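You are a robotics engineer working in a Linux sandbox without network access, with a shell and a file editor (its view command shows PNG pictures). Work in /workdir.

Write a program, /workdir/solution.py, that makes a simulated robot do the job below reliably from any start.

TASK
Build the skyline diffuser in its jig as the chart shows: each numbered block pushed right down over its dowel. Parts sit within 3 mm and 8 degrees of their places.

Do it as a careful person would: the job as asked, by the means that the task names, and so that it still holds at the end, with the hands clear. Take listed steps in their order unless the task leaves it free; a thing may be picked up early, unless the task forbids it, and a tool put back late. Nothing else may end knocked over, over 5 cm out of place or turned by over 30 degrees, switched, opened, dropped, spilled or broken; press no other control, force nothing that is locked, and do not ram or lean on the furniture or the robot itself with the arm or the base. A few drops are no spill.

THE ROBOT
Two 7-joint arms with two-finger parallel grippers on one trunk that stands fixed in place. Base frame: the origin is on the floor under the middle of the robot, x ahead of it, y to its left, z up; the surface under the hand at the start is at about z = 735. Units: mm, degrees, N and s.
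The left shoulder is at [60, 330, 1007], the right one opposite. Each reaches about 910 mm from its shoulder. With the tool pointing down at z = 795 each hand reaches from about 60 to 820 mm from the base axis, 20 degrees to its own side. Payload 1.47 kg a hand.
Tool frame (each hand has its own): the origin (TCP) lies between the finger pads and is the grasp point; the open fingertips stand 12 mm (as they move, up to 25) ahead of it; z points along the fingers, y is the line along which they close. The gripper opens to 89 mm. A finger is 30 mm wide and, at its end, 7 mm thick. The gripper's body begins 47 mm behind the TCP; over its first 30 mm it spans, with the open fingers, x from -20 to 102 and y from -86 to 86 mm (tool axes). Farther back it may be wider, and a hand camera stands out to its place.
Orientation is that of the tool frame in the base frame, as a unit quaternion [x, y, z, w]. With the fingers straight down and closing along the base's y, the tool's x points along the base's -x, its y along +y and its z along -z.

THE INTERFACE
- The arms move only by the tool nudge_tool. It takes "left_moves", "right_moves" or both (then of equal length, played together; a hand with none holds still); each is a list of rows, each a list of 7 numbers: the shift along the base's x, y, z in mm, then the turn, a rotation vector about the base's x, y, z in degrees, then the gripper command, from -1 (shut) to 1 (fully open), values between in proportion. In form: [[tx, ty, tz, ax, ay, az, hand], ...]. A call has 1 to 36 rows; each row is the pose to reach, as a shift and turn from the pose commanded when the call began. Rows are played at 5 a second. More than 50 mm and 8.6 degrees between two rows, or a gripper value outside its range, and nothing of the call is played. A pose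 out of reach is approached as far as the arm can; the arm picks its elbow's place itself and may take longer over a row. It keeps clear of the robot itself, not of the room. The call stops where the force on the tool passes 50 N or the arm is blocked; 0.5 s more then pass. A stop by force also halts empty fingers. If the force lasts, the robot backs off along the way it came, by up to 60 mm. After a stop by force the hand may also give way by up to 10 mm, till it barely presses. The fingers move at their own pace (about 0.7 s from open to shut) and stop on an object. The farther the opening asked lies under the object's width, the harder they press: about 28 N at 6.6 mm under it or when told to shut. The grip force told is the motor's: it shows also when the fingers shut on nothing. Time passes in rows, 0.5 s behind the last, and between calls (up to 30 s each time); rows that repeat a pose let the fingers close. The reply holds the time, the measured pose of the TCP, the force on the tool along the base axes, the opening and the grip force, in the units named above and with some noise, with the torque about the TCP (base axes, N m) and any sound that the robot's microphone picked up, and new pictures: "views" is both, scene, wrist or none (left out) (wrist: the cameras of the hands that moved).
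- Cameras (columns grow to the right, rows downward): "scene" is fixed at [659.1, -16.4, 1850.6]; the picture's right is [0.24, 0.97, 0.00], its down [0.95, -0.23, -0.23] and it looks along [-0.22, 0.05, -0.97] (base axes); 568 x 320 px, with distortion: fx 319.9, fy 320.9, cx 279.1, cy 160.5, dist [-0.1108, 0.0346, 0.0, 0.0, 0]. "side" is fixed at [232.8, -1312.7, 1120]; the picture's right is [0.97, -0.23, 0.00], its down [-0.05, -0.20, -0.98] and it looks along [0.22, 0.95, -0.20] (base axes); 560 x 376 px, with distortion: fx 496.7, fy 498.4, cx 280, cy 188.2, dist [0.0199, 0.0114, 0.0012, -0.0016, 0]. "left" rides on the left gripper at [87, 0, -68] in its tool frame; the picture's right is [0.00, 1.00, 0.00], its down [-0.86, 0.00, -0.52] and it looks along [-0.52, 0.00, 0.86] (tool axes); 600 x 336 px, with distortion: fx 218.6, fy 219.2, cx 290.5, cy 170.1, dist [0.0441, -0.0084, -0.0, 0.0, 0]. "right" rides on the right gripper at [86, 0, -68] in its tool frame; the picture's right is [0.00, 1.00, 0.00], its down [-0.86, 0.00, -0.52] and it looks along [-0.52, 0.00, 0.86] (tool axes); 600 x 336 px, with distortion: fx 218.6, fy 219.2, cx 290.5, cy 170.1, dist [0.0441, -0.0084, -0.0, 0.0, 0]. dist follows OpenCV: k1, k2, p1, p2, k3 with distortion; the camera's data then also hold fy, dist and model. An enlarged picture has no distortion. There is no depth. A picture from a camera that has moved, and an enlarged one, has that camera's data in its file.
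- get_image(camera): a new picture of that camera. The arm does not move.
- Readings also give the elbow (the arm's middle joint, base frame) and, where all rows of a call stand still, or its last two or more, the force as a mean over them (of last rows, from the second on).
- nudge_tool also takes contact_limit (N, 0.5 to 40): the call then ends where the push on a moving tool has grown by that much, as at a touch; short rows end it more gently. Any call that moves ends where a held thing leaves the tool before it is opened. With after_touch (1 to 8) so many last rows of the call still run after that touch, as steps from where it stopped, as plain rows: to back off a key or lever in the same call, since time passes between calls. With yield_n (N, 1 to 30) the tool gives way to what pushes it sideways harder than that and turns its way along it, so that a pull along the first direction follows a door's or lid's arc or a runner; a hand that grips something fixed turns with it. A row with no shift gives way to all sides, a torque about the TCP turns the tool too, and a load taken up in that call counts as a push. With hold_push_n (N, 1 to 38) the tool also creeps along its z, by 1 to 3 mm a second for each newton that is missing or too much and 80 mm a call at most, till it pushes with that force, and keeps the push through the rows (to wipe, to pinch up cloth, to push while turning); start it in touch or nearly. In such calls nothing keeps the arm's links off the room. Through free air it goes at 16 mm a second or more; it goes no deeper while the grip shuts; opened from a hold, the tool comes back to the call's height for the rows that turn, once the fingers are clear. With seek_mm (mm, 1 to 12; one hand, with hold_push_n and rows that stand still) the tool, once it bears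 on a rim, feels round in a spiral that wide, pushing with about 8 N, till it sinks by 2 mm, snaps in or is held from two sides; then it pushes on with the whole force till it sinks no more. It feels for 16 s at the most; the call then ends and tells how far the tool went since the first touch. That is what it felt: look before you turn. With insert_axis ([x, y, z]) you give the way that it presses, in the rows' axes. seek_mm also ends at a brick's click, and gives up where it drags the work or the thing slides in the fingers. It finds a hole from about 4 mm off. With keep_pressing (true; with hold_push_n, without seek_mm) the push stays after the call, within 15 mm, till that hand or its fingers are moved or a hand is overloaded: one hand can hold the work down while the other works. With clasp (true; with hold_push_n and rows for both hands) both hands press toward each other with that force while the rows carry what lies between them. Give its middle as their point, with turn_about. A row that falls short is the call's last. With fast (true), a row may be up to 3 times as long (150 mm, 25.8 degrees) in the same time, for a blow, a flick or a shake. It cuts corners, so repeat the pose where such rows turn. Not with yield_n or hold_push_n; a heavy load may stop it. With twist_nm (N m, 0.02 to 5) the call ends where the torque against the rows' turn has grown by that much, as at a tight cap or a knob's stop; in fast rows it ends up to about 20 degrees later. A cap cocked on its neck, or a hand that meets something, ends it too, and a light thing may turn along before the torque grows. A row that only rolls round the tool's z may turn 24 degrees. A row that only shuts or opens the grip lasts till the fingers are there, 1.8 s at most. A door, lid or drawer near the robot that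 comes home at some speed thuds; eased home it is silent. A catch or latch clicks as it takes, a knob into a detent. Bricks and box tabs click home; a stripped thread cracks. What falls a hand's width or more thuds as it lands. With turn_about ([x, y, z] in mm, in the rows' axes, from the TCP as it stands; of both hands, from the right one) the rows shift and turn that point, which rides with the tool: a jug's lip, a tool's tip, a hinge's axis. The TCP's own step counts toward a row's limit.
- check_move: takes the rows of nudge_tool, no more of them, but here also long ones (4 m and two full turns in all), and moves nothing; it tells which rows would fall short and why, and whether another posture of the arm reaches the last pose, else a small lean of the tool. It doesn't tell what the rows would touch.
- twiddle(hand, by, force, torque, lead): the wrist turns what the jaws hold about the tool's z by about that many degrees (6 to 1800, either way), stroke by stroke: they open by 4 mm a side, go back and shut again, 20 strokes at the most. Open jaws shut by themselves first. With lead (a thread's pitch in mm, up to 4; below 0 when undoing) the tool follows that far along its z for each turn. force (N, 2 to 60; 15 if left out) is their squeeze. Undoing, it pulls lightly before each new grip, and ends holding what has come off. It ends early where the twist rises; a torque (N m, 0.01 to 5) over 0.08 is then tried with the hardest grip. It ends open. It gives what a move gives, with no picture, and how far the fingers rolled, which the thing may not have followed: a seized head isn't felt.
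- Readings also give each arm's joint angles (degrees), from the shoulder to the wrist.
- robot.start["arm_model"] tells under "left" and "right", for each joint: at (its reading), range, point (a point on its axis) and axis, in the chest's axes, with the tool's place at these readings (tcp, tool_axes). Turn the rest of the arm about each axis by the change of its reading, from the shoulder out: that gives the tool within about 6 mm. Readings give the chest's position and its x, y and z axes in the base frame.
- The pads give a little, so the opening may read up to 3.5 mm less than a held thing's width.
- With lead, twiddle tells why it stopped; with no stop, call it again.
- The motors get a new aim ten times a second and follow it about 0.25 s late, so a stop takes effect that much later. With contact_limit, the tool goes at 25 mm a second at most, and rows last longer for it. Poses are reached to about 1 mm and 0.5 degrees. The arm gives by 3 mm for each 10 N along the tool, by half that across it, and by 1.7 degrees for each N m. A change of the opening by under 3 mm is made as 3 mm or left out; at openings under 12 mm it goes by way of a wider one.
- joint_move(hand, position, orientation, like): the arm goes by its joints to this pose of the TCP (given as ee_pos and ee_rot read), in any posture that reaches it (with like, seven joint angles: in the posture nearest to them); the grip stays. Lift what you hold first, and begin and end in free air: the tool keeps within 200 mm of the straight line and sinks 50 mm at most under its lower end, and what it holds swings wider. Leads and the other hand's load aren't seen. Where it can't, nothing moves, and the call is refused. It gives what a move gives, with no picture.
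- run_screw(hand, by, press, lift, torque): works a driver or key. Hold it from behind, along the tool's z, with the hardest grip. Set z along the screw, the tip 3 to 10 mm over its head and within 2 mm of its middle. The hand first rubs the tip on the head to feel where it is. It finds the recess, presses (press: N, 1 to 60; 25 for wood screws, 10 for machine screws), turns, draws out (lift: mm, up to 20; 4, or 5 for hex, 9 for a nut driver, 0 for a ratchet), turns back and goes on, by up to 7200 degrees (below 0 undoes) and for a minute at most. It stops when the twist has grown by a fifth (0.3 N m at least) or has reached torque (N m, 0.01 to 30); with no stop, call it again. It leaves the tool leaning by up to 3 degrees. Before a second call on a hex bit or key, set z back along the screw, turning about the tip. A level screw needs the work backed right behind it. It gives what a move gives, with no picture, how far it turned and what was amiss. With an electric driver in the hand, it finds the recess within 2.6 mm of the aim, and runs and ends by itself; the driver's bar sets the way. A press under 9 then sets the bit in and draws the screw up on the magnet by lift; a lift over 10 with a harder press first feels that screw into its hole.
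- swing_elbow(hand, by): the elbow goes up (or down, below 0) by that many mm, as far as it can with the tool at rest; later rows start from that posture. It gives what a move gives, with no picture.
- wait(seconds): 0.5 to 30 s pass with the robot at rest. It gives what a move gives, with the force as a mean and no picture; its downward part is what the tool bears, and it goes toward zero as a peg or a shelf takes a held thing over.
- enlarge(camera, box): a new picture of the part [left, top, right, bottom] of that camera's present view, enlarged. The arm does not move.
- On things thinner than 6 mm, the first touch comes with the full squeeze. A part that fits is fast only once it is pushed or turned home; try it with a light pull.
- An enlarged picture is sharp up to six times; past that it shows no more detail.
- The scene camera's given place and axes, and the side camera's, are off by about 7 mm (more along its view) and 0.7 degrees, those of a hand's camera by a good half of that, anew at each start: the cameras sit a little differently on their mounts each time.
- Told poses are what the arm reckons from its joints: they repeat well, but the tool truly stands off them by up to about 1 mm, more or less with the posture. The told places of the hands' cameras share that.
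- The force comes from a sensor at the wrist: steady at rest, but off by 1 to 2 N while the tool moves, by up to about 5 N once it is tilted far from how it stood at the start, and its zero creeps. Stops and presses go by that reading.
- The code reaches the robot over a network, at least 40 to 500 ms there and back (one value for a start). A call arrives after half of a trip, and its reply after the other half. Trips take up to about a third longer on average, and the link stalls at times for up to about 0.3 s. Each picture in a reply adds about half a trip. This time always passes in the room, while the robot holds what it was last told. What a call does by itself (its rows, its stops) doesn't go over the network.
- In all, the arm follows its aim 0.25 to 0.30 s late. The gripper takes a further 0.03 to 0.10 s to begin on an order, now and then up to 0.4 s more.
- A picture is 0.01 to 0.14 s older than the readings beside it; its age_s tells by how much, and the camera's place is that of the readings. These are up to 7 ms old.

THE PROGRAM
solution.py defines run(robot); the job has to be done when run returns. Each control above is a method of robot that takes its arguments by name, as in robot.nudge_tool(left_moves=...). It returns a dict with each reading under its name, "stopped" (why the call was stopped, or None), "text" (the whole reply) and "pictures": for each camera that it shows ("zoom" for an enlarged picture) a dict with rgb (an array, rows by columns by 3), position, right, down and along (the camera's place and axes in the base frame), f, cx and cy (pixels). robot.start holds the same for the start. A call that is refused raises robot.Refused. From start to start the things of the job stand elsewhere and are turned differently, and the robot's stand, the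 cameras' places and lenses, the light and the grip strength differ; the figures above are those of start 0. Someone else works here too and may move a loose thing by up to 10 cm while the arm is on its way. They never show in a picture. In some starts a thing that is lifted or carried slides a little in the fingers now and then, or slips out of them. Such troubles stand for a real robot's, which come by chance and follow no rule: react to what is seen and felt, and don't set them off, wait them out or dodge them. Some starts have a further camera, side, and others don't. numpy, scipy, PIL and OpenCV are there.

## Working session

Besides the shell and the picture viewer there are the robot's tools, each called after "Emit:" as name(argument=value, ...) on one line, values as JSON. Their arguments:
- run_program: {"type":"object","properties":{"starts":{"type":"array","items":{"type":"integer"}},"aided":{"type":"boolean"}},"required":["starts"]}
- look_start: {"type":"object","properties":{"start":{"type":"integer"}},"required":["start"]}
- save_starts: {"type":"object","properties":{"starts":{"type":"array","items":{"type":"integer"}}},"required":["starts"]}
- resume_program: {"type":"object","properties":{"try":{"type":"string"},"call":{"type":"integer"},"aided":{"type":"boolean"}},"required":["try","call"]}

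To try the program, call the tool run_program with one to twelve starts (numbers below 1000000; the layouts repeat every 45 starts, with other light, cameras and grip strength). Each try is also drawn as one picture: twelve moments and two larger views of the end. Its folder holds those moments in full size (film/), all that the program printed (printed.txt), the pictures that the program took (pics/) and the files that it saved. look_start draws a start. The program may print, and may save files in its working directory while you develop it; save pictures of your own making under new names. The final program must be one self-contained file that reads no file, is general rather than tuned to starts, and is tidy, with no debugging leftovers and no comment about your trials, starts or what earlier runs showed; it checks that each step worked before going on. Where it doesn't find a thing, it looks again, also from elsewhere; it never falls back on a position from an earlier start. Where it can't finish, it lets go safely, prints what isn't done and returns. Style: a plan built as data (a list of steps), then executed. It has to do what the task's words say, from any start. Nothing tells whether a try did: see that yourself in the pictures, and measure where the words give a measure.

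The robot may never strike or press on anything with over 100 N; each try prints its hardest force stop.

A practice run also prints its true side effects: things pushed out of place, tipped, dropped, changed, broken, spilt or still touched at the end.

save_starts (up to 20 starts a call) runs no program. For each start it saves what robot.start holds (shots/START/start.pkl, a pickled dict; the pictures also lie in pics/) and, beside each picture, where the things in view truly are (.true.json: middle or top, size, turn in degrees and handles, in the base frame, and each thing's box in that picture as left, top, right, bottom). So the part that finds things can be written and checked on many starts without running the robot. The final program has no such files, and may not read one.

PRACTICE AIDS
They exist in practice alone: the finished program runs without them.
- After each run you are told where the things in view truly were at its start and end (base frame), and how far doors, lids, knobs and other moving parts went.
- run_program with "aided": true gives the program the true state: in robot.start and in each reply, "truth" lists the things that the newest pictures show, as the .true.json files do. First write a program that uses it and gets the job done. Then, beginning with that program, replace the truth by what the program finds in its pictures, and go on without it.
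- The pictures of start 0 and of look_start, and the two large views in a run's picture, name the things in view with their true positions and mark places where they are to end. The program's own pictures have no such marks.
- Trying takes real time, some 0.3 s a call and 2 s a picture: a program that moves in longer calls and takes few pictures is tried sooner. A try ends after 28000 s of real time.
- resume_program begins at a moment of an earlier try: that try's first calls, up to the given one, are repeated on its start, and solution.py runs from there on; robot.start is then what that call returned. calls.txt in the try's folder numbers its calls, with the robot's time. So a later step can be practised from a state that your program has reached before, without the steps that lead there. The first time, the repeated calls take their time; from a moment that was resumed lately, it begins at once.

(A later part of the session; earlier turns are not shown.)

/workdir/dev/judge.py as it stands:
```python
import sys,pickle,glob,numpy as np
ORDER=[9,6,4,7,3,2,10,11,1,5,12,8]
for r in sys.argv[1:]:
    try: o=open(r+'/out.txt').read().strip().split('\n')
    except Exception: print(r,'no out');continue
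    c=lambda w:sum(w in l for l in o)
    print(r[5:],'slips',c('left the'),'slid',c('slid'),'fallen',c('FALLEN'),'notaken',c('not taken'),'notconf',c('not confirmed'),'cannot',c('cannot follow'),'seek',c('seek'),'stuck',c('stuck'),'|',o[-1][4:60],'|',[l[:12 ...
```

Emit:
run_program(starts=[189,190,191,192,193,194,195,196,197,198], aided=true)

```text
start 189: the program ran to its end; ended at 817 s after 445 calls; force stops 0; side effects: none; picture: runs/033_start189/film.png
truly, at the start (base frame, mm): birch diffuser block middle [483.0, 250.0, 790.0], turned -102.0 degrees; birch diffuser block middle [429.0, 33.0, 750.0], turned -93.0 degrees; walnut diffuser block middle [669.0, -29.0, 785.0], turned 46.0 degrees; cherry diffuser block middle [594.0, -324.0, 755.0], turned -58.0 degrees; oak diffuser block middle [449.0, -490.0, 780.0], turned -129.0 degrees; oak diffuser block middle [640.0, -603.0, 760.0], turned -42.0 degrees; oak diffuser block middle [659.0, 177.0, 800.0], turned -52.0 degrees; walnut diffuser block middle [646.0, 47.0, 805.0], turned 140.0 degrees; cherry diffuser block middle [747.0, -76.0, 795.0], turned -5.0 degrees; birch diffuser block middle [666.0, -318.0, 770.0], turned 94.0 degrees; walnut diffuser block middle [564.0, -426.0, 765.0], turned -145.0 degrees; cherry diffuser block middle [593.0, -504.0, 775.0], turned -123.0 degrees; diffuser board middle [605.0, -170.0, 747.0], turned -90.0 degrees
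truly, at the end (base frame, mm): birch diffuser block middle [658.0, -107.0, 802.0], turned -90.0 degrees; birch diffuser block middle [575.0, -107.0, 762.0], turned -90.0 degrees; walnut diffuser block middle [575.0, -232.0, 797.0], turned 91.0 degrees; cherry diffuser block middle [616.0, -148.0, 767.0], turned -93.0 degrees; oak diffuser block middle [658.0, -232.0, 792.0], turned -90.0 degrees; oak diffuser block middle [616.0, -107.0, 772.0], turned -180.0 degrees; oak diffuser block middle [616.0, -232.0, 812.0], turned 0.0 degrees; walnut diffuser block middle [574.0, -190.0, 817.0], turned 90.0 degrees; cherry diffuser block middle [616.0, -190.0, 807.0], turned 0.0 degrees; birch diffuser block middle [575.0, -149.0, 782.0], turned 90.0 degrees; walnut diffuser block middle [658.0, -190.0, 777.0], turned -90.0 degrees; cherry diffuser block middle [658.0, -148.0, 787.0], turned -90.0 degrees
truly, parts that move: brown spares box inner wall turns from 90 (shut) to 0 (open) degrees: -0 at the start, -0 to -0 on the way, -0 at the end
445   inspect 12 [0.3 0.4 1.8] -0.6
446 cpu 40 s, calls 446, test drops 1

start 190: the program ran to its end; ended at 906 s after 508 calls; force stops 0; side effects: none; picture: runs/033_start190/film.png
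truly, at the start (base frame, mm): birch diffuser block middle [563.0, 203.0, 790.0], turned -91.0 degrees; birch diffuser block middle [423.0, 91.0, 750.0], turned -87.0 degrees; walnut diffuser block middle [332.0, 6.0, 785.0], turned -121.0 degrees; cherry diffuser block middle [478.0, -365.0, 755.0], turned -177.0 degrees; oak diffuser block middle [432.0, -438.0, 780.0], turned -126.0 degrees; oak diffuser block middle [332.0, -518.0, 760.0], turned -72.0 degrees; oak diffuser block middle [642.0, 88.0, 800.0], turned -106.0 degrees; walnut diffuser block middle [515.0, 81.0, 805.0], turned -88.0 degrees; cherry diffuser block middle [502.0, 17.0, 795.0], turned -33.0 degrees; birch diffuser block middle [580.0, -312.0, 770.0], turned -89.0 degrees; walnut diffuser block middle [545.0, -434.0, 765.0], turned 82.0 degrees; cherry diffuser block middle [544.0, -516.0, 775.0], turned -150.0 degrees; diffuser board middle [505.0, -170.0, 747.0], turned -90.0 degrees; leaflet middle [791.0, 70.0, 868.0], turned 90.0 degrees
truly, at the end (base frame, mm): birch diffuser block middle [557.0, -107.0, 802.0], turned -90.0 degrees; birch diffuser block middle [474.0, -107.0, 762.0], turned -89.0 degrees; walnut diffuser block middle [474.0, -232.0, 797.0], turned -90.0 degrees; cherry diffuser block middle [516.0, -149.0, 767.0], turned -180.0 degrees; oak diffuser block middle [558.0, -232.0, 792.0], turned -90.0 degrees; oak diffuser block middle [516.0, -107.0, 772.0], turned -89.0 degrees; oak diffuser block middle [516.0, -232.0, 812.0], turned -90.0 degrees; walnut diffuser block middle [474.0, -190.0, 817.0], turned -90.0 degrees; cherry diffuser block middle [516.0, -190.0, 807.0], turned 0.0 degrees; birch diffuser block middle [474.0, -148.0, 782.0], turned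 -90.0 degrees; walnut diffuser block middle [558.0, -190.0, 777.0], turned -89.0 degrees; cherry diffuser block middle [557.0, -148.0, 787.0], turned 0.0 degrees
truly, parts that move: brown spares box inner wall turns from 90 (shut) to 0 (open) degrees: -0 at the start, -0 to -0 on the way, -0 at the end
508   inspect 12 [-0.2  0.4  0.7] -0.2
509 cpu 45 s, calls 509, test drops 3

start 191: the program ran to its end; ended at 772 s after 464 calls; force stops 0; side effects: none; picture: runs/033_start191/film.png
truly, at the start (base frame, mm): birch diffuser block middle [697.0, 310.0, 790.0], turned -90.0 degrees; birch diffuser block middle [585.0, 146.0, 750.0], turned -117.0 degrees; walnut diffuser block middle [478.0, 67.0, 785.0], turned -112.0 degrees; cherry diffuser block middle [525.0, -122.0, 755.0], turned -111.0 degrees; oak diffuser block middle [519.0, -262.0, 780.0], turned -36.0 degrees; oak diffuser block middle [620.0, -468.0, 760.0], turned 32.0 degrees; oak diffuser block middle [789.0, 265.0, 800.0], turned -37.0 degrees; walnut diffuser block middle [702.0, 174.0, 805.0], turned 81.0 degrees; cherry diffuser block middle [782.0, 116.0, 795.0], turned 74.0 degrees; birch diffuser block middle [747.0, -187.0, 770.0], turned -170.0 degrees; walnut diffuser block middle [730.0, -285.0, 765.0], turned -126.0 degrees; cherry diffuser block middle [722.0, -398.0, 775.0], turned 26.0 degrees; diffuser board middle [655.0, -20.0, 747.0], turned -90.0 degrees
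truly, at the end (base frame, mm): birch diffuser block middle [707.0, 43.0, 802.0], turned -90.0 degrees; birch diffuser block middle [625.0, 43.0, 762.0], turned -89.0 degrees; walnut diffuser block middle [625.0, -82.0, 797.0], turned 1.0 degrees; cherry diffuser block middle [666.0, 2.0, 767.0], turned -90.0 degrees; oak diffuser block middle [708.0, -81.0, 792.0], turned 0.0 degrees; oak diffuser block middle [666.0, 43.0, 772.0], turned 1.0 degrees; oak diffuser block middle [666.0, -82.0, 812.0], turned -89.0 degrees; walnut diffuser block middle [624.0, -40.0, 817.0], turned 90.0 degrees; cherry diffuser block middle [666.0, -40.0, 807.0], turned 90.0 degrees; birch diffuser block middle [624.0, 2.0, 782.0], turned -179.0 degrees; walnut diffuser block middle [708.0, -40.0, 777.0], turned -90.0 degrees; cherry diffuser block middle [708.0, 2.0, 787.0], turned 90.0 degrees
truly, parts that move: brown spares box inner wall turns from 90 (shut) to 0 (open) degrees: -0 at the start, -0 to -0 on the way, -0 at the end; brown spares box wall top turns from 90 (shut) to 0 (open) degrees: -0 at the start, -0 to -0 on the way, -0 at the end
464   inspect 12 [-0.2  0.5  0.5] -0.3
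465 cpu 38 s, calls 465, test drops 3

start 192: the program ran to its end; ended at 1829 s after 1300 calls; force stops 0; side effects: none; picture: runs/033_start192/film.png
truly, at the start (base frame, mm): birch diffuser block middle [373.0, 262.0, 790.0], turned -106.0 degrees; birch diffuser block middle [550.0, 221.0, 750.0], turned -61.0 degrees; walnut diffuser block middle [394.0, 129.0, 785.0], turned -93.0 degrees; cherry diffuser block middle [557.0, -168.0, 755.0], turned -32.0 degrees; oak diffuser block middle [407.0, -221.0, 780.0], turned -6.0 degrees; oak diffuser block middle [418.0, -407.0, 760.0], turned 141.0 degrees; oak diffuser block middle [651.0, 326.0, 800.0], turned -65.0 degrees; walnut diffuser block middle [660.0, 143.0, 805.0], turned -109.0 degrees; cherry diffuser block middle [571.0, 123.0, 795.0], turned 158.0 degrees; birch diffuser block middle [701.0, -183.0, 770.0], turned -119.0 degrees; walnut diffuser block middle [523.0, -320.0, 765.0], turned -38.0 degrees; cherry diffuser block middle [658.0, -274.0, 775.0], turned 82.0 degrees; diffuser board middle [555.0, -20.0, 747.0], turned -90.0 degrees; diffuser chart middle [851.0, -221.0, 868.0], turned -88.0 degrees
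truly, at the end (base frame, mm): birch diffuser block middle [607.0, 43.0, 802.0], turned -89.0 degrees; birch diffuser block middle [524.0, 42.0, 762.0], turned -89.0 degrees; walnut diffuser block middle [524.0, -82.0, 797.0], turned -88.0 degrees; cherry diffuser block middle [565.0, 2.0, 767.0], turned -89.0 degrees; oak diffuser block middle [608.0, -82.0, 792.0], turned 1.0 degrees; oak diffuser block middle [566.0, 43.0, 772.0], turned -180.0 degrees; oak diffuser block middle [566.0, -82.0, 812.0], turned -90.0 degrees; walnut diffuser block middle [167.0, -74.0, 66.0], turned -22.0 degrees; cherry diffuser block middle [566.0, -40.0, 807.0], turned -179.0 degrees; birch diffuser block middle [525.0, 1.0, 782.0], turned -176.0 degrees; walnut diffuser block middle [608.0, -40.0, 777.0], turned 1.0 degrees; cherry diffuser block middle [608.0, 2.0, 787.0], turned 91.0 degrees; brown spares box inner wall middle [535.0, -769.0, 736.0], turned to -0.0 degrees (shut 90.0, open 0.0); binding post pack middle [490.0, -655.0, 746.0], turned -86.0 degrees; brown spares box wall top middle [535.0, -797.0, 736.0], turned to -0.0 degrees (shut 90.0, open 0.0); brown spares box front wall middle [535.0, -826.0, 736.0], turned to -0.0 degrees (shut 90.0, open 0.0)
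truly, parts that move: brown spares box inner wall turns from 90 (shut) to 0 (open) degrees: -0 at the start, -0 to -0 on the way, -0 at the end; brown spares box wall top turns from 90 (shut) to 0 (open) degrees: -0 at the start, -0 to -0 on the way, -0 at the end; brown spares box right front ear turns from 90 (shut) to 0 (open) degrees: -0 at the start, -0 to -0 on the way, -0 at the end; brown spares box right side turns from 90 (shut) to 0 (open) degrees: 0 at the start, 0 to 0 on the way, 0 at the end; brown spares box front wall turns from 90 (shut) to 0 (open) degrees: -0 at the start, -0 to -0 on the way, -0 at the end; brown spares box left front ear turns from 90 (shut) to 0 (open) degrees: -0 at the start, -0 to -0 on the way, -0 at the end
Traceback (most recent call last):
  File "solution.py", line 1886, in run
    try: _run(L)
         ~~~~^^^
  File "sol
1301 cpu 100 s, calls 1301, test drops 3

start 193: the program ran to its end; ended at 997 s after 648 calls; force stops 0; side effects: none; picture: runs/033_start193/film.png
truly, at the start (base frame, mm): birch diffuser block middle [509.0, 338.0, 790.0], turned 168.0 degrees; birch diffuser block middle [471.0, 215.0, 750.0], turned -68.0 degrees; walnut diffuser block middle [419.0, 132.0, 785.0], turned 117.0 degrees; cherry diffuser block middle [383.0, -181.0, 755.0], turned 179.0 degrees; oak diffuser block middle [554.0, -234.0, 780.0], turned -120.0 degrees; oak diffuser block middle [575.0, -372.0, 760.0], turned 76.0 degrees; oak diffuser block middle [611.0, 379.0, 800.0], turned -78.0 degrees; walnut diffuser block middle [682.0, 238.0, 805.0], turned 117.0 degrees; cherry diffuser block middle [558.0, 207.0, 795.0], turned 112.0 degrees; birch diffuser block middle [641.0,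 -167.0, 770.0], turned 154.0 degrees; walnut diffuser block middle [636.0, -261.0, 765.0], turned -12.0 degrees; cherry diffuser block middle [651.0, -376.0, 775.0], turned -59.0 degrees; diffuser board middle [555.0, -20.0, 747.0], turned -90.0 degrees; diffuser chart middle [809.0, -269.0, 868.0], turned -86.0 degrees
truly, at the end (base frame, mm): birch diffuser block middle [608.0, 43.0, 802.0], turned 91.0 degrees; birch diffuser block middle [525.0, 42.0, 762.0], turned -87.0 degrees; walnut diffuser block middle [525.0, -82.0, 797.0], turned 90.0 degrees; cherry diffuser block middle [566.0, 1.0, 767.0], turned -180.0 degrees; oak diffuser block middle [608.0, -81.0, 792.0], turned -89.0 degrees; oak diffuser block middle [566.0, 43.0, 772.0], turned -89.0 degrees; oak diffuser block middle [566.0, -82.0, 812.0], turned -90.0 degrees; walnut diffuser block middle [524.0, -41.0, 817.0], turned -180.0 degrees; cherry diffuser block middle [566.0, -41.0, 807.0], turned 90.0 degrees; birch diffuser block middle [525.0, 2.0, 782.0], turned -179.0 degrees; walnut diffuser block middle [608.0, -40.0, 777.0], turned 1.0 degrees; cherry diffuser block middle [608.0, 1.0, 787.0], turned -89.0 degrees; binding post pack middle [490.0, -655.0, 746.0], turned -86.0 degrees
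truly, parts that move: brown spares box inner wall turns from 90 (shut) to 0 (open) degrees: -0 at the start, -0 to -0 on the way, -0 at the end; brown spares box right front ear turns from 90 (shut) to 0 (open) degrees: -0 at the start, -0 to -0 on the way, -0 at the end; brown spares box wall top turns from 90 (shut) to 0 (open) degrees: -0 at the start, -0 to -0 on the way, -0 at the end
648   inspect 12 [-0.2 -0.   1.6] -0.3
649 cpu 53 s, calls 649, test drops 3

start 194: the program ran to its end; ended at 769 s after 538 calls; force stops 0; side effects: none; picture: runs/033_start194/film.png
truly, at the start (base frame, mm): birch diffuser block middle [650.0, 315.0, 790.0], turned 172.0 degrees; birch diffuser block middle [546.0, 180.0, 750.0], turned 164.0 degrees; walnut diffuser block middle [599.0, 84.0, 785.0], turned -15.0 degrees; cherry diffuser block middle [614.0, -245.0, 755.0], turned -64.0 degrees; oak diffuser block middle [475.0, -310.0, 780.0], turned -64.0 degrees; oak diffuser block middle [568.0, -469.0, 760.0], turned 142.0 degrees; oak diffuser block middle [735.0, 289.0, 800.0], turned 82.0 degrees; walnut diffuser block middle [784.0, 158.0, 805.0], turned -54.0 degrees; cherry diffuser block middle [783.0, -33.0, 795.0], turned 60.0 degrees; birch diffuser block middle [703.0, -248.0, 770.0], turned 156.0 degrees; walnut diffuser block middle [707.0, -357.0, 765.0], turned -77.0 degrees; cherry diffuser block middle [599.0, -393.0, 775.0], turned -166.0 degrees; diffuser board middle [655.0, -70.0, 747.0], turned -90.0 degrees
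truly, at the end (base frame, mm): birch diffuser block middle [707.0, -7.0, 802.0], turned -180.0 degrees; birch diffuser block middle [625.0, -7.0, 762.0], turned -180.0 degrees; walnut diffuser block middle [625.0, -132.0, 797.0], turned 0.0 degrees; cherry diffuser block middle [666.0, -48.0, 767.0], turned -90.0 degrees; oak diffuser block middle [708.0, -132.0, 792.0], turned 0.0 degrees; oak diffuser block middle [666.0, -8.0, 772.0], turned 179.0 degrees; oak diffuser block middle [666.0, -132.0, 812.0], turned 0.0 degrees; walnut diffuser block middle [624.0, -91.0, 817.0], turned 0.0 degrees; cherry diffuser block middle [666.0, -91.0, 807.0], turned 90.0 degrees; birch diffuser block middle [625.0, -48.0, 782.0], turned -179.0 degrees; walnut diffuser block middle [708.0, -90.0, 777.0], turned -90.0 degrees; cherry diffuser block middle [708.0, -49.0, 787.0], turned -90.0 degrees
truly, parts that move: brown spares box inner wall turns from 90 (shut) to 0 (open) degrees: -0 at the start, -0 to -0 on the way, -0 at the end
538   inspect 12 [0.9 0.4 0.2] -0.3
539 cpu 44 s, calls 539, test drops 3

start 195: the program ran to its end; ended at 1117 s after 605 calls; force stops 0; side effects: none; picture: runs/033_start195/film.png
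truly, at the start (base frame, mm): birch diffuser block middle [437.0, 205.0, 790.0], turned 49.0 degrees; birch diffuser block middle [601.0, 239.0, 750.0], turned -58.0 degrees; walnut diffuser block middle [541.0, 133.0, 785.0], turned -110.0 degrees; cherry diffuser block middle [589.0, -166.0, 755.0], turned 0.0 degrees; oak diffuser block middle [484.0, -273.0, 780.0], turned -117.0 degrees; oak diffuser block middle [547.0, -381.0, 760.0], turned 82.0 degrees; oak diffuser block middle [699.0, 318.0, 800.0], turned 71.0 degrees; walnut diffuser block middle [671.0, 200.0, 805.0], turned 13.0 degrees; cherry diffuser block middle [711.0, 134.0, 795.0], turned -85.0 degrees; birch diffuser block middle [675.0, -160.0, 770.0], turned -85.0 degrees; walnut diffuser block middle [619.0, -326.0, 765.0], turned 82.0 degrees; cherry diffuser block middle [557.0, -293.0, 775.0], turned -101.0 degrees; diffuser board middle [605.0, -20.0, 747.0], turned -90.0 degrees
truly, at the end (base frame, mm): birch diffuser block middle [658.0, 42.0, 802.0], turned -90.0 degrees; birch diffuser block middle [575.0, 42.0, 762.0], turned -179.0 degrees; walnut diffuser block middle [575.0, -83.0, 797.0], turned -90.0 degrees; cherry diffuser block middle [616.0, 1.0, 767.0], turned -180.0 degrees; oak diffuser block middle [658.0, -83.0, 792.0], turned -90.0 degrees; oak diffuser block middle [616.0, 42.0, 772.0], turned 90.0 degrees; oak diffuser block middle [616.0, -82.0, 812.0], turned 0.0 degrees; walnut diffuser block middle [574.0, -41.0, 817.0], turned 0.0 degrees; cherry diffuser block middle [616.0, -41.0, 807.0], turned 0.0 degrees; birch diffuser block middle [574.0, 0.0, 782.0], turned 1.0 degrees; walnut diffuser block middle [658.0, -41.0, 777.0], turned -179.0 degrees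; cherry diffuser block middle [658.0, 1.0, 787.0], turned -90.0 degrees
truly, parts that move: brown spares box inner wall turns from 90 (shut) to 0 (open) degrees: -0 at the start, -0 to -0 on the way, -0 at the end
605   inspect 12 [ 1.  -0.1  0.2] -0.3
606 cpu 54 s, calls 606, test drops 3

start 196: the program ran to its end; ended at 861 s after 567 calls; force stops 0; side effects: none; picture: runs/033_start196/film.png
truly, at the start (base frame, mm): birch diffuser block middle [498.0, 187.0, 790.0], turned 172.0 degrees; birch diffuser block middle [628.0, 57.0, 750.0], turned -99.0 degrees; walnut diffuser block middle [524.0, 76.0, 785.0], turned -79.0 degrees; cherry diffuser block middle [492.0, -179.0, 755.0], turned -19.0 degrees; oak diffuser block middle [625.0, -356.0, 780.0], turned 108.0 degrees; oak diffuser block middle [671.0, -576.0, 760.0], turned 40.0 degrees; oak diffuser block middle [694.0, 193.0, 800.0], turned -116.0 degrees; walnut diffuser block middle [699.0, 105.0, 805.0], turned -62.0 degrees; cherry diffuser block middle [798.0, 65.0, 795.0], turned 112.0 degrees; birch diffuser block middle [720.0, -283.0, 770.0], turned -86.0 degrees; walnut diffuser block middle [735.0, -355.0, 765.0], turned 21.0 degrees; cherry diffuser block middle [708.0, -443.0, 775.0], turned -96.0 degrees; diffuser board middle [655.0, -120.0, 747.0], turned -90.0 degrees
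truly, at the end (base frame, mm): birch diffuser block middle [706.0, -57.0, 802.0], turned -179.0 degrees; birch diffuser block middle [624.0, -57.0, 762.0], turned -89.0 degrees; walnut diffuser block middle [625.0, -182.0, 797.0], turned -90.0 degrees; cherry diffuser block middle [665.0, -98.0, 767.0], turned 2.0 degrees; oak diffuser block middle [708.0, -182.0, 792.0], turned -179.0 degrees; oak diffuser block middle [666.0, -57.0, 772.0], turned 91.0 degrees; oak diffuser block middle [666.0, -182.0, 812.0], turned -90.0 degrees; walnut diffuser block middle [624.0, -141.0, 817.0], turned -90.0 degrees; cherry diffuser block middle [666.0, -140.0, 807.0], turned 91.0 degrees; birch diffuser block middle [624.0, -99.0, 782.0], turned -89.0 degrees; walnut diffuser block middle [707.0, -140.0, 777.0], turned 91.0 degrees; cherry diffuser block middle [707.0, -99.0, 787.0], turned 2.0 degrees
truly, parts that move: brown spares box inner wall turns from 90 (shut) to 0 (open) degrees: -0 at the start, -0 to -0 on the way, -0 at the end; brown spares box wall top turns from 90 (shut) to 0 (open) degrees: -0 at the start, -0 to -0 on the way, -0 at the end
567   inspect 12 [-0.9 -0.1  0.5] -0.1
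568 cpu 53 s, calls 568, test drops 3

start 197: the program ran to its end; ended at 1161 s after 598 calls; force stops 0; side effects: none; picture: runs/033_start197/film.png
truly, at the start (base frame, mm): birch diffuser block middle [570.0, 267.0, 790.0], turned 118.0 degrees; birch diffuser block middle [557.0, 153.0, 750.0], turned -107.0 degrees; walnut diffuser block middle [525.0, 44.0, 785.0], turned 44.0 degrees; cherry diffuser block middle [540.0, -210.0, 755.0], turned 59.0 degrees; oak diffuser block middle [572.0, -397.0, 780.0], turned -119.0 degrees; oak diffuser block middle [650.0, -483.0, 760.0], turned -16.0 degrees; oak diffuser block middle [638.0, 363.0, 800.0], turned 14.0 degrees; walnut diffuser block middle [693.0, 203.0, 805.0], turned -148.0 degrees; cherry diffuser block middle [780.0, 166.0, 795.0], turned 53.0 degrees; birch diffuser block middle [762.0, -224.0, 770.0], turned -116.0 degrees; walnut diffuser block middle [626.0, -320.0, 765.0], turned -93.0 degrees; cherry diffuser block middle [758.0, -449.0, 775.0], turned -45.0 degrees; diffuser board middle [655.0, -70.0, 747.0], turned -90.0 degrees
truly, at the end (base frame, mm): birch diffuser block middle [708.0, -7.0, 802.0], turned 91.0 degrees; birch diffuser block middle [624.0, -7.0, 762.0], turned -89.0 degrees; walnut diffuser block middle [625.0, -132.0, 797.0], turned 0.0 degrees; cherry diffuser block middle [666.0, -48.0, 767.0], turned 91.0 degrees; oak diffuser block middle [708.0, -132.0, 792.0], turned -90.0 degrees; oak diffuser block middle [666.0, -7.0, 772.0], turned 1.0 degrees; oak diffuser block middle [666.0, -132.0, 812.0], turned 1.0 degrees; walnut diffuser block middle [624.0, -90.0, 817.0], turned -180.0 degrees; cherry diffuser block middle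 [666.0, -90.0, 807.0], turned 90.0 degrees; birch diffuser block middle [624.0, -48.0, 782.0], turned -89.0 degrees; walnut diffuser block middle [708.0, -90.0, 777.0], turned 179.0 degrees; cherry diffuser block middle [708.0, -48.0, 787.0], turned -179.0 degrees
truly, parts that move: brown spares box inner wall turns from 90 (shut) to 0 (open) degrees: -0 at the start, -0 to -0 on the way, -0 at the end
598   inspect 12 [-0.6  1.1 -0.4] -0.2
599 cpu 46 s, calls 599, test drops 3

start 198: the program ran to its end; ended at 468 s after 389 calls; force stops 0; side effects: df block2 on the floor; picture: runs/033_start198/film.png
truly, at the start (base frame, mm): birch diffuser block middle [540.0, 272.0, 790.0], turned 107.0 degrees; birch diffuser block middle [502.0, 140.0, 750.0], turned -92.0 degrees; walnut diffuser block middle [446.0, 44.0, 785.0], turned -18.0 degrees; cherry diffuser block middle [445.0, -194.0, 755.0], turned 74.0 degrees; oak diffuser block middle [436.0, -347.0, 780.0], turned 16.0 degrees; oak diffuser block middle [432.0, -534.0, 760.0], turned 111.0 degrees; oak diffuser block middle [731.0, 125.0, 800.0], turned 125.0 degrees; walnut diffuser block middle [632.0, 142.0, 805.0], turned -95.0 degrees; cherry diffuser block middle [619.0, 43.0, 795.0], turned -28.0 degrees; birch diffuser block middle [583.0, -290.0, 770.0], turned -73.0 degrees; walnut diffuser block middle [658.0, -283.0, 765.0], turned 78.0 degrees; cherry diffuser block middle [706.0, -372.0, 775.0], turned -176.0 degrees; diffuser board middle [605.0, -120.0, 747.0], turned -90.0 degrees
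truly, at the end (base frame, mm): birch diffuser block middle [540.0, 272.0, 790.0], turned 107.0 degrees; birch diffuser block middle [574.0, -57.0, 762.0], turned -89.0 degrees; walnut diffuser block middle [446.0, 44.0, 785.0], turned -18.0 degrees; cherry diffuser block middle [327.0, -371.0, 20.0], turned 44.0 degrees; oak diffuser block middle [436.0, -347.0, 780.0], turned 16.0 degrees; oak diffuser block middle [432.0, -534.0, 760.0], turned 111.0 degrees; oak diffuser block middle [731.0, 125.0, 800.0], turned 125.0 degrees; walnut diffuser block middle [632.0, 142.0, 805.0], turned -95.0 degrees; cherry diffuser block middle [619.0, 43.0, 795.0], turned -28.0 degrees; birch diffuser block middle [583.0, -290.0, 770.0], turned -73.0 degrees; walnut diffuser block middle [658.0, -283.0, 765.0], turned 78.0 degrees; cherry diffuser block middle [706.0, -372.0, 775.0], turned -176.0 degrees
truly, parts that move: brown spares box inner wall turns from 90 (shut) to 0 (open) degrees: -0 at the start, -0 to -0 on the way, -0 at the end; brown spares box wall top turns from 90 (shut) to 0 (open) degrees: -0 at the start, -0 to -0 on the way, -0 at the end; brown spares box right front ear turns from 90 (shut) to 0 (open) degrees: -0 at the start, -0 to -0 on the way, -0 at the end; brown spares box right side turns from 90 (shut) to 0 (open) degrees: 0 at the start, 0 to 0 on the way, 0 at the end
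390 Not done: seat block 2, seat block 3, seat block 4, seat block 5, seat block 6, seat block 7, seat block 8, seat blo
390 cpu 22 s, calls 390, test drops 0
```

```bash
cd /workdir; OMP_NUM_THREADS=1 python3 dev/judge.py runs/033_* | cut -c1-220; echo; grep -v unwind runs/033_start198/out.txt | cut -c1-190 | head -30
```

```text
033_start189 slips 1 slid 2 fallen 2 notaken 0 notconf 1 cannot 2 seek 0 stuck 0 | cpu 40 s, calls 446, test drops 1 | []
033_start190 slips 0 slid 0 fallen 2 notaken 0 notconf 2 cannot 0 seek 0 stuck 0 | cpu 45 s, calls 509, test drops 3 | []
033_start191 slips 0 slid 2 fallen 2 notaken 0 notconf 0 cannot 0 seek 0 stuck 0 | cpu 38 s, calls 465, test drops 3 | []
033_start192 slips 0 slid 1 fallen 10 notaken 3 notconf 3 cannot 14 seek 0 stuck 0 |  cpu 100 s, calls 1301, test drops 3 | ['693 Could not seat block 12: blocks [12] were not found', '1135 Could not seat block 12: block
033_start193 slips 1 slid 5 fallen 4 notaken 1 notconf 2 cannot 0 seek 1 stuck 0 | cpu 53 s, calls 649, test drops 3 | []
033_start194 slips 0 slid 2 fallen 3 notaken 0 notconf 2 cannot 0 seek 0 stuck 0 | cpu 44 s, calls 539, test drops 3 | []
033_start195 slips 1 slid 1 fallen 3 notaken 0 notconf 1 cannot 1 seek 0 stuck 0 | cpu 54 s, calls 606, test drops 3 | []
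033_start196 slips 0 slid 2 fallen 4 notaken 0 notconf 1 cannot 0 seek 0 stuck 0 | cpu 53 s, calls 568, test drops 3 | []
033_start197 slips 0 slid 1 fallen 4 notaken 0 notconf 2 cannot 0 seek 1 stuck 0 | cpu 46 s, calls 599, test drops 3 | []
033_start198 slips 1 slid 0 fallen 3 notaken 0 notconf 0 cannot 4 seek 0 stuck 0 | cpu 22 s, calls 390, test drops 0 | ['198 Could not seat block 2: blocks [2] were not found', '292 Could not seat block 2: blocks [2] wer

 28 left board [ 615.4 -120.1  747.1] [0.   0.   0.03] mount [ 2.2 -0.7  1. ] [ 0.15 -0.37 -0.32]
 45 right board [ 616.6 -118.6  747.5] [0.   0.   1.11] mount [-2.5 -3.6  6.8] [ 0.16  0.36 -0.77]
 73 move 1 right cost 28 lean 15>15 from [501. 140. 750.] [0. 0. 1.] to [573. -56. 762.] [0. 0. 1.]
 89   1 is off by [-0.3  0.9 -0.8] 0.6
 89 move 2 right cost 9 lean 0>0 from [ 447. -199.  755.] [0. 0. 1.] to [616. -98. 767.] [0. 0. 1.]
 99 Block 2: stopped in row 5 (right hand): the held thing left the tool; the commanded pose is now the measured one
134 FALLEN [2]
143   fit 2 [893.4 210.2 757.1] [-0.3   0.58 -0.76] up [-0.65 -0.02 -0.76] shares 0.72 0.00 0.39
162   fit 2 [ 547.  -754.4  757.5] [-0.87  0.5   0.05] up [-0.89 -0.45  0.05] shares 0.53 0.28 0.25
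173   fit 2 [887.6 -30.9 757.4] [ 0.33  0.94 -0.11] up [-0.95  0.28 -0.11] shares 0.62 0.00 0.33
186 cannot follow right [ 116. -326.  968.]
198 cannot follow left [ 125. -325.  968.]
198   fit 2 [ 292.8 -345.2  758.6] [ 0.64 -0.4  -0.66] up [-0.73  0.16 -0.66] shares 0.68 0.06 0.42
198   truth 2 [327.0, -371.0, 20.0] yaw 44.0 tilt 90 ERR None 
198 Could not seat block 2: blocks [2] were not found
232 FALLEN [2]
251   fit 2 [ 547.8 -760.1  756.9] [-0.87  0.5   0.  ] up [-0.77 -0.64  0.  ] shares 0.54 0.28 0.24
261   fit 2 [892.  211.3 757. ] [ 0.41 -0.66 -0.63] up [-0.78 -0.   -0.63] shares 0.71 0.00 0.36
271   fit 2 [891.7 -37.6 761.3] [ 0.13  0.93 -0.36] up [-0.92  0.14 -0.36] shares 0.61 0.00 0.34
292   fit 2 [ 303.5 -104.6  815.2] [-0.65 -0.   -0.76] up [ 0.65 -0.05 -0.76] shares 0.66 0.17 0.38
292   truth 2 [327.0, -371.0, 20.0] yaw 44.0 tilt 90 ERR None 
292 Could not seat block 2: blocks [2] were not found
326 FALLEN [2]
345   fit 2 [ 546.8 -749.4  757.1] [-0.88  0.48  0.  ] up [-0.86 -0.51  0.  ] shares 0.53 0.28 0.24
356   fit 2 [893.4 211.  756.8] [ 0.26 -0.66 -0.71] up [-0.71 -0.01 -0.71] shares 0.71 0.00 0.36
366   fit 2 [893.3 -35.1 757.4] [ 0.68 -0.56 -0.48] up [-0.88 -0.01 -0.48] shares 0.65 0.00 0.35
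378 cannot follow right [ 115. -327.  968.]
390 cannot follow left [ 123. -325.  968.]
390   fit 2 [ 294.7 -345.   759.8] [-0.42  0.48 -0.77] up [ 0.57  0.29 -0.77] shares 0.68 0.07 0.42
390   truth 2 [327.0, -371.0, 20.0] yaw 44.0 tilt 90 ERR None 
```

```bash
cd /workdir; grep -v "unwind\|is off by" runs/033_start192/out.txt | cut -c1-180 | sed -n 3,110p
```

```text
 74 move 1 left cost 27 lean 0>0 from [551. 219. 750.] [0. 0. 1.] to [523.  44. 762.] [0. 0. 1.]
 91 move 2 right cost 10 lean 0>0 from [ 560. -170.  755.] [0. 0. 1.] to [566.   3. 767.] [0. 0. 1.]
108 move 3 right cost 27 lean 0>0 from [ 425. -414.  760.] [0. 0. 1.] to [565.  45. 772.] [0. 0. 1.]
119 Block 3: TEST DROP at [565.4, 45.0, 901.3]
153 FALLEN [3]
174   fit 3 [575.6  74.3 765.8] [ 0.42  0.84 -0.35] up [-0.91 -0.24 -0.35] shares 0.56 0.01 -0.05
174   truth 3 [576.0, 74.0, 769.0] yaw 90.0 tilt 110 ERR [-0.4  0.3 -3.2] lean 110
174 move 3 left cost 20 lean 17>30 from [576.  74. 766.] [ 0.4  0.8 -0.3] to [380. -47. 755.] [-1.  0.  0.]
178   as known 0.51 0.01
187   as known 0.93 0.00
187 move 3 left cost 20 lean 30>60 from [380. -47. 755.] [-1.  0.  0.] to [380. -47. 760.] [0. 0. 1.]
192   as known 0.71 0.01
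198   slid [ 1.9 -0.1  1.1] 0.0
202 move 3 left cost 26 lean 0>0 from [379. -48. 760.] [0. 0. 1.] to [565.  45. 772.] [0. 0. 1.]
220 move 4 right cost 2 lean 0>0 from [ 528. -321.  765.] [0. 0. 1.] to [609. -38. 777.] [0. 0. 1.]
232 Block 4: TEST DROP at [591.5, -95.1, 851.1]
250 move 4 right cost 2 lean 0>0 from [ 574. -149.  765.] [0. 0. 1.] to [609. -38. 777.] [0. 0. 1.]
263   again from 6.6
268 move 5 right cost 4 lean 15>15 from [ 704. -183.  770.] [0. 0. 1.] to [524.   2. 782.] [0. 0. 1.]
284 move 6 right cost 3 lean 15>15 from [ 660. -275.  775.] [0. 0. 1.] to [608.   4. 787.] [0. 0. 1.]
300 move 7 right cost 3 lean 0>0 from [ 406. -227.  780.] [0. 0. 1.] to [610. -80. 792.] [0. 0. 1.]
316 move 8 right cost 1 lean 0>0 from [391. 123. 785.] [0. 0. 1.] to [526. -82. 797.] [0. 0. 1.]
332 move 9 right cost 3 lean 15>15 from [373. 260. 790.] [0. 0. 1.] to [607.  46. 802.] [0. 0. 1.]
348 move 10 left cost 1 lean 0>0 from [573. 128. 795.] [0. 0. 1.] to [567. -39. 807.] [0. 0. 1.]
366 move 11 left cost 10 lean 15>15 from [651. 325. 800.] [0. 0. 1.] to [568. -81. 812.] [0. 0. 1.]
382 move 12 left cost 2 lean 0>0 from [661. 144. 805.] [0. 0. 1.] to [525. -40. 817.] [0. 0. 1.]
393 Block 12: TEST DROP at [540.0, -18.9, 1021.4]
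429 FALLEN [12]
451   fit 12 [ 497.8 -801.4  757. ] [-0.89 -0.46  0.  ] up [-0.88 -0.47  0.  ] shares 0.93 0.00 0.42
464 cannot follow left [ 83. 381. 968.]
476 cannot follow right [ 98. 378. 968.]
476   fit 12 [311.5 547.9 814.4] [-0.55  0.62  0.56] up [-0.48 -0.68  0.56] shares 0.46 0.09 0.16
476   truth 12 [183.0, -9.0, 116.0] yaw -84.0 tilt 36 ERR [128.5 556.9 698.4] lean 56
476 move 12 left cost 9 lean 30>60 from [311. 548. 814.] [-0.6  0.6  0.6] to [465. 322. 805.] [0. 0. 1.]
480   as known 0.18 0.63
480   not confirmed 12
515 FALLEN [12]
537   fit 12 [ 502.4 -799.5  757.2] [-0.9  -0.44  0.  ] up [-0.43  0.9   0.  ] shares 0.93 0.00 0.41
551 cannot follow left [184. 360. 968.]
563 cannot follow right [189. 358. 968.]
563   fit 12 [337.1 523.7 819.8] [-0.99  0.11  0.04] up [-0.23 -0.97  0.04] shares 0.54 0.10 0.19
563   truth 12 [183.0, -7.0, 116.0] yaw -84.0 tilt 35 ERR [154.1 530.7 703.8] lean 88
563 move 12 left cost 22 lean 30>60 from [337. 524. 820.] [-1.   0.1  0. ] to [465. 322. 805.] [0. 0. 1.]
567   as known 0.13 0.64
567   not confirmed 12
601 FALLEN [12]
623   fit 12 [ 503.2 -799.3  756.8] [-0.9  -0.44  0.  ] up [-0.91 -0.41  0.  ] shares 0.93 0.00 0.42
646   fit 12 [ 538.2 -804.8  807.4] [-0.99 -0.11 -0.  ] up [ 0.36 -0.93 -0.  ] shares 0.96 0.01 0.39
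659 cannot follow left [188. 369. 968.]
671 cannot follow right [191. 369. 968.]
671   fit 12 [344.9 523.  822.6] [-0.98  0.09  0.19] up [-0.27 -0.94  0.19] shares 0.49 0.14 0.18
693   fit 12 [336.5 475.2 868.5] [ 0.99  0.11 -0.09] up [ 0.99  0.11 -0.09] shares 0.46 0.10 0.15
693   truth 12 [183.0, -8.0, 116.0] yaw -84.0 tilt 36 ERR None 
693 Could not seat block 12: blocks [12] were not found
727 FALLEN [12]
749   fit 12 [ 515.  -796.4  758.4] [-0.92 -0.4   0.03] up [-0.9  -0.43  0.03] shares 0.92 0.00 0.42
762 cannot follow left [124. 349. 982.]
774 cannot follow right [188. 372. 968.]
774   fit 12 [335.6 529.9 820.8] [-0.98  0.18  0.11] up [-0.27 -0.96  0.11] shares 0.49 0.13 0.18
796   fit 12 [338.6 487.3 851.5] [ 0.99  0.07 -0.12] up [ 0.06 -0.99 -0.12] shares 0.44 0.08 0.17
796   truth 12 [183.0, -6.0, 115.0] yaw -84.0 tilt 35 ERR [155.6 493.3 736.5] lean 97
796 move 12 left cost 12 lean 37>60 from [339. 487. 851.] [ 1.   0.1 -0.1] to [465. 322. 805.] [0. 0. 1.]
800   as known 0.07 0.56
800   not confirmed 12
834 FALLEN [12]
856   fit 12 [ 498.2 -801.7  757.2] [-0.89 -0.46  0.  ] up [-0.49  0.87  0.  ] shares 0.93 0.00 0.42
880   fit 12 [333.3 477.  867.6] [-0.96 -0.18  0.21] up [-0.04 -0.98  0.21] shares 0.48 0.10 0.16
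892 cannot follow left [178. 352. 968.]
904 cannot follow right [185. 350. 968.]
904   fit 12 [322.5 524.8 832. ] [ 0.75 -0.26 -0.61] up [-0.21  0.77 -0.61] shares 0.50 0.09 0.19
904   truth 12 [167.0, -74.0, 66.0] yaw -22.0 tilt 90 ERR [155.5 598.8 766. ] lean 127
904 move 12 left cost 12 lean 40>0 from [322. 525. 832.] [ 0.8 -0.3 -0.6] to [465. 322. 755.] [-1.  0.  0.]
913   not taken 12 True 58.3
950 FALLEN [12]
972   fit 12 [ 500.  -799.9  756.9] [-0.89 -0.45  0.  ] up [-0.89 -0.45  0.  ] shares 0.93 0.00 0.41
985 cannot follow left [183. 352. 968.]
997 cannot follow right [190. 350. 968.]
997   fit 12 [322.7 534.4 831.6] [-0.53  0.47  0.71] up [-0.38 -0.6   0.71] shares 0.48 0.07 0.18
997   truth 12 [167.0, -74.0, 66.0] yaw -22.0 tilt 90 ERR [155.7 608.4 765.6] lean 45
997 move 12 left cost 2 lean 45>0 from [323. 534. 832.] [-0.5  0.5  0.7] to [465. 322. 805.] [0. 0. 1.]
1005   not taken 12 True 57.6
1042 FALLEN [12]
1064   fit 12 [ 499.2 -800.2  757.3] [-0.88 -0.47  0.01] up [-0.9  -0.44  0.01] shares 0.92 0.00 0.41
1077 cannot follow left [187. 360. 968.]
1089 cannot follow right [193. 359. 968.]
1089   fit 12 [343.3 525.2 826.7] [ 0.92 -0.18 -0.35] up [-0.21  0.91 -0.35] shares 0.52 0.11 0.18
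1111   fit 12 [345.7 469.7 874.1] [-0.97 -0.17  0.18] up [-0.08 -0.98  0.18] shares 0.44 0.13 0.15
1135   fit 12 [289.6 115.6 812.7] [-0.14 -0.02  0.99] up [-0.02  0.14  0.99] shares 0.21 0.51 0.03
1135   truth 12 [167.0, -74.0, 66.0] yaw -22.0 tilt 90 ERR None 
1135 Could not seat block 12: blocks [12] were not found
1169 FALLEN [12]
1191   fit 12 [ 510.1 -797.2  757. ] [-0.91 -0.41  0.  ] up [-0.91 -0.41  0.  ] shares 0.92 0.00 0.42
1214   fit 12 [ 539.8 -791.3  790.2] [ 0.79  0.4  -0.46] up [ 0.82 -0.33 -0.46] shares 0.98 0.00 0.38
1237   fit 12 [331.7 486.6 859.9] [ 0.99  0.15 -0.05] up [-1.   -0.06 -0.05] shares 0.48 0.08 0.17
1237   truth 12 [167.0, -74.0, 66.0] yaw -22.0 tilt 90 ERR [164.7 560.6 793.9] lean 93
1237 move 12 left cost 12 lean 33>60 from [332. 487. 860.] [ 1.   0.1 -0. ] to [465. 322. 805.] [0. 0. 1.]
1245   not taken 12 True 58.1
1281 FALLEN [12]
1301   truth 12 [167.0, -74.0, 66.0] yaw -22.0 tilt 90 ERR None 
Traceback (most recent call last):
  File "solution.py", line 1886, in run
    try: _run(L)
         ~~~~^^^
  File "solution.py", line 1802, in run
    step(*arguments)
    ~~~~^^^^^^^^^^^^
  File "solution.py", line 1752, in seat
    self.find_blocks()
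```

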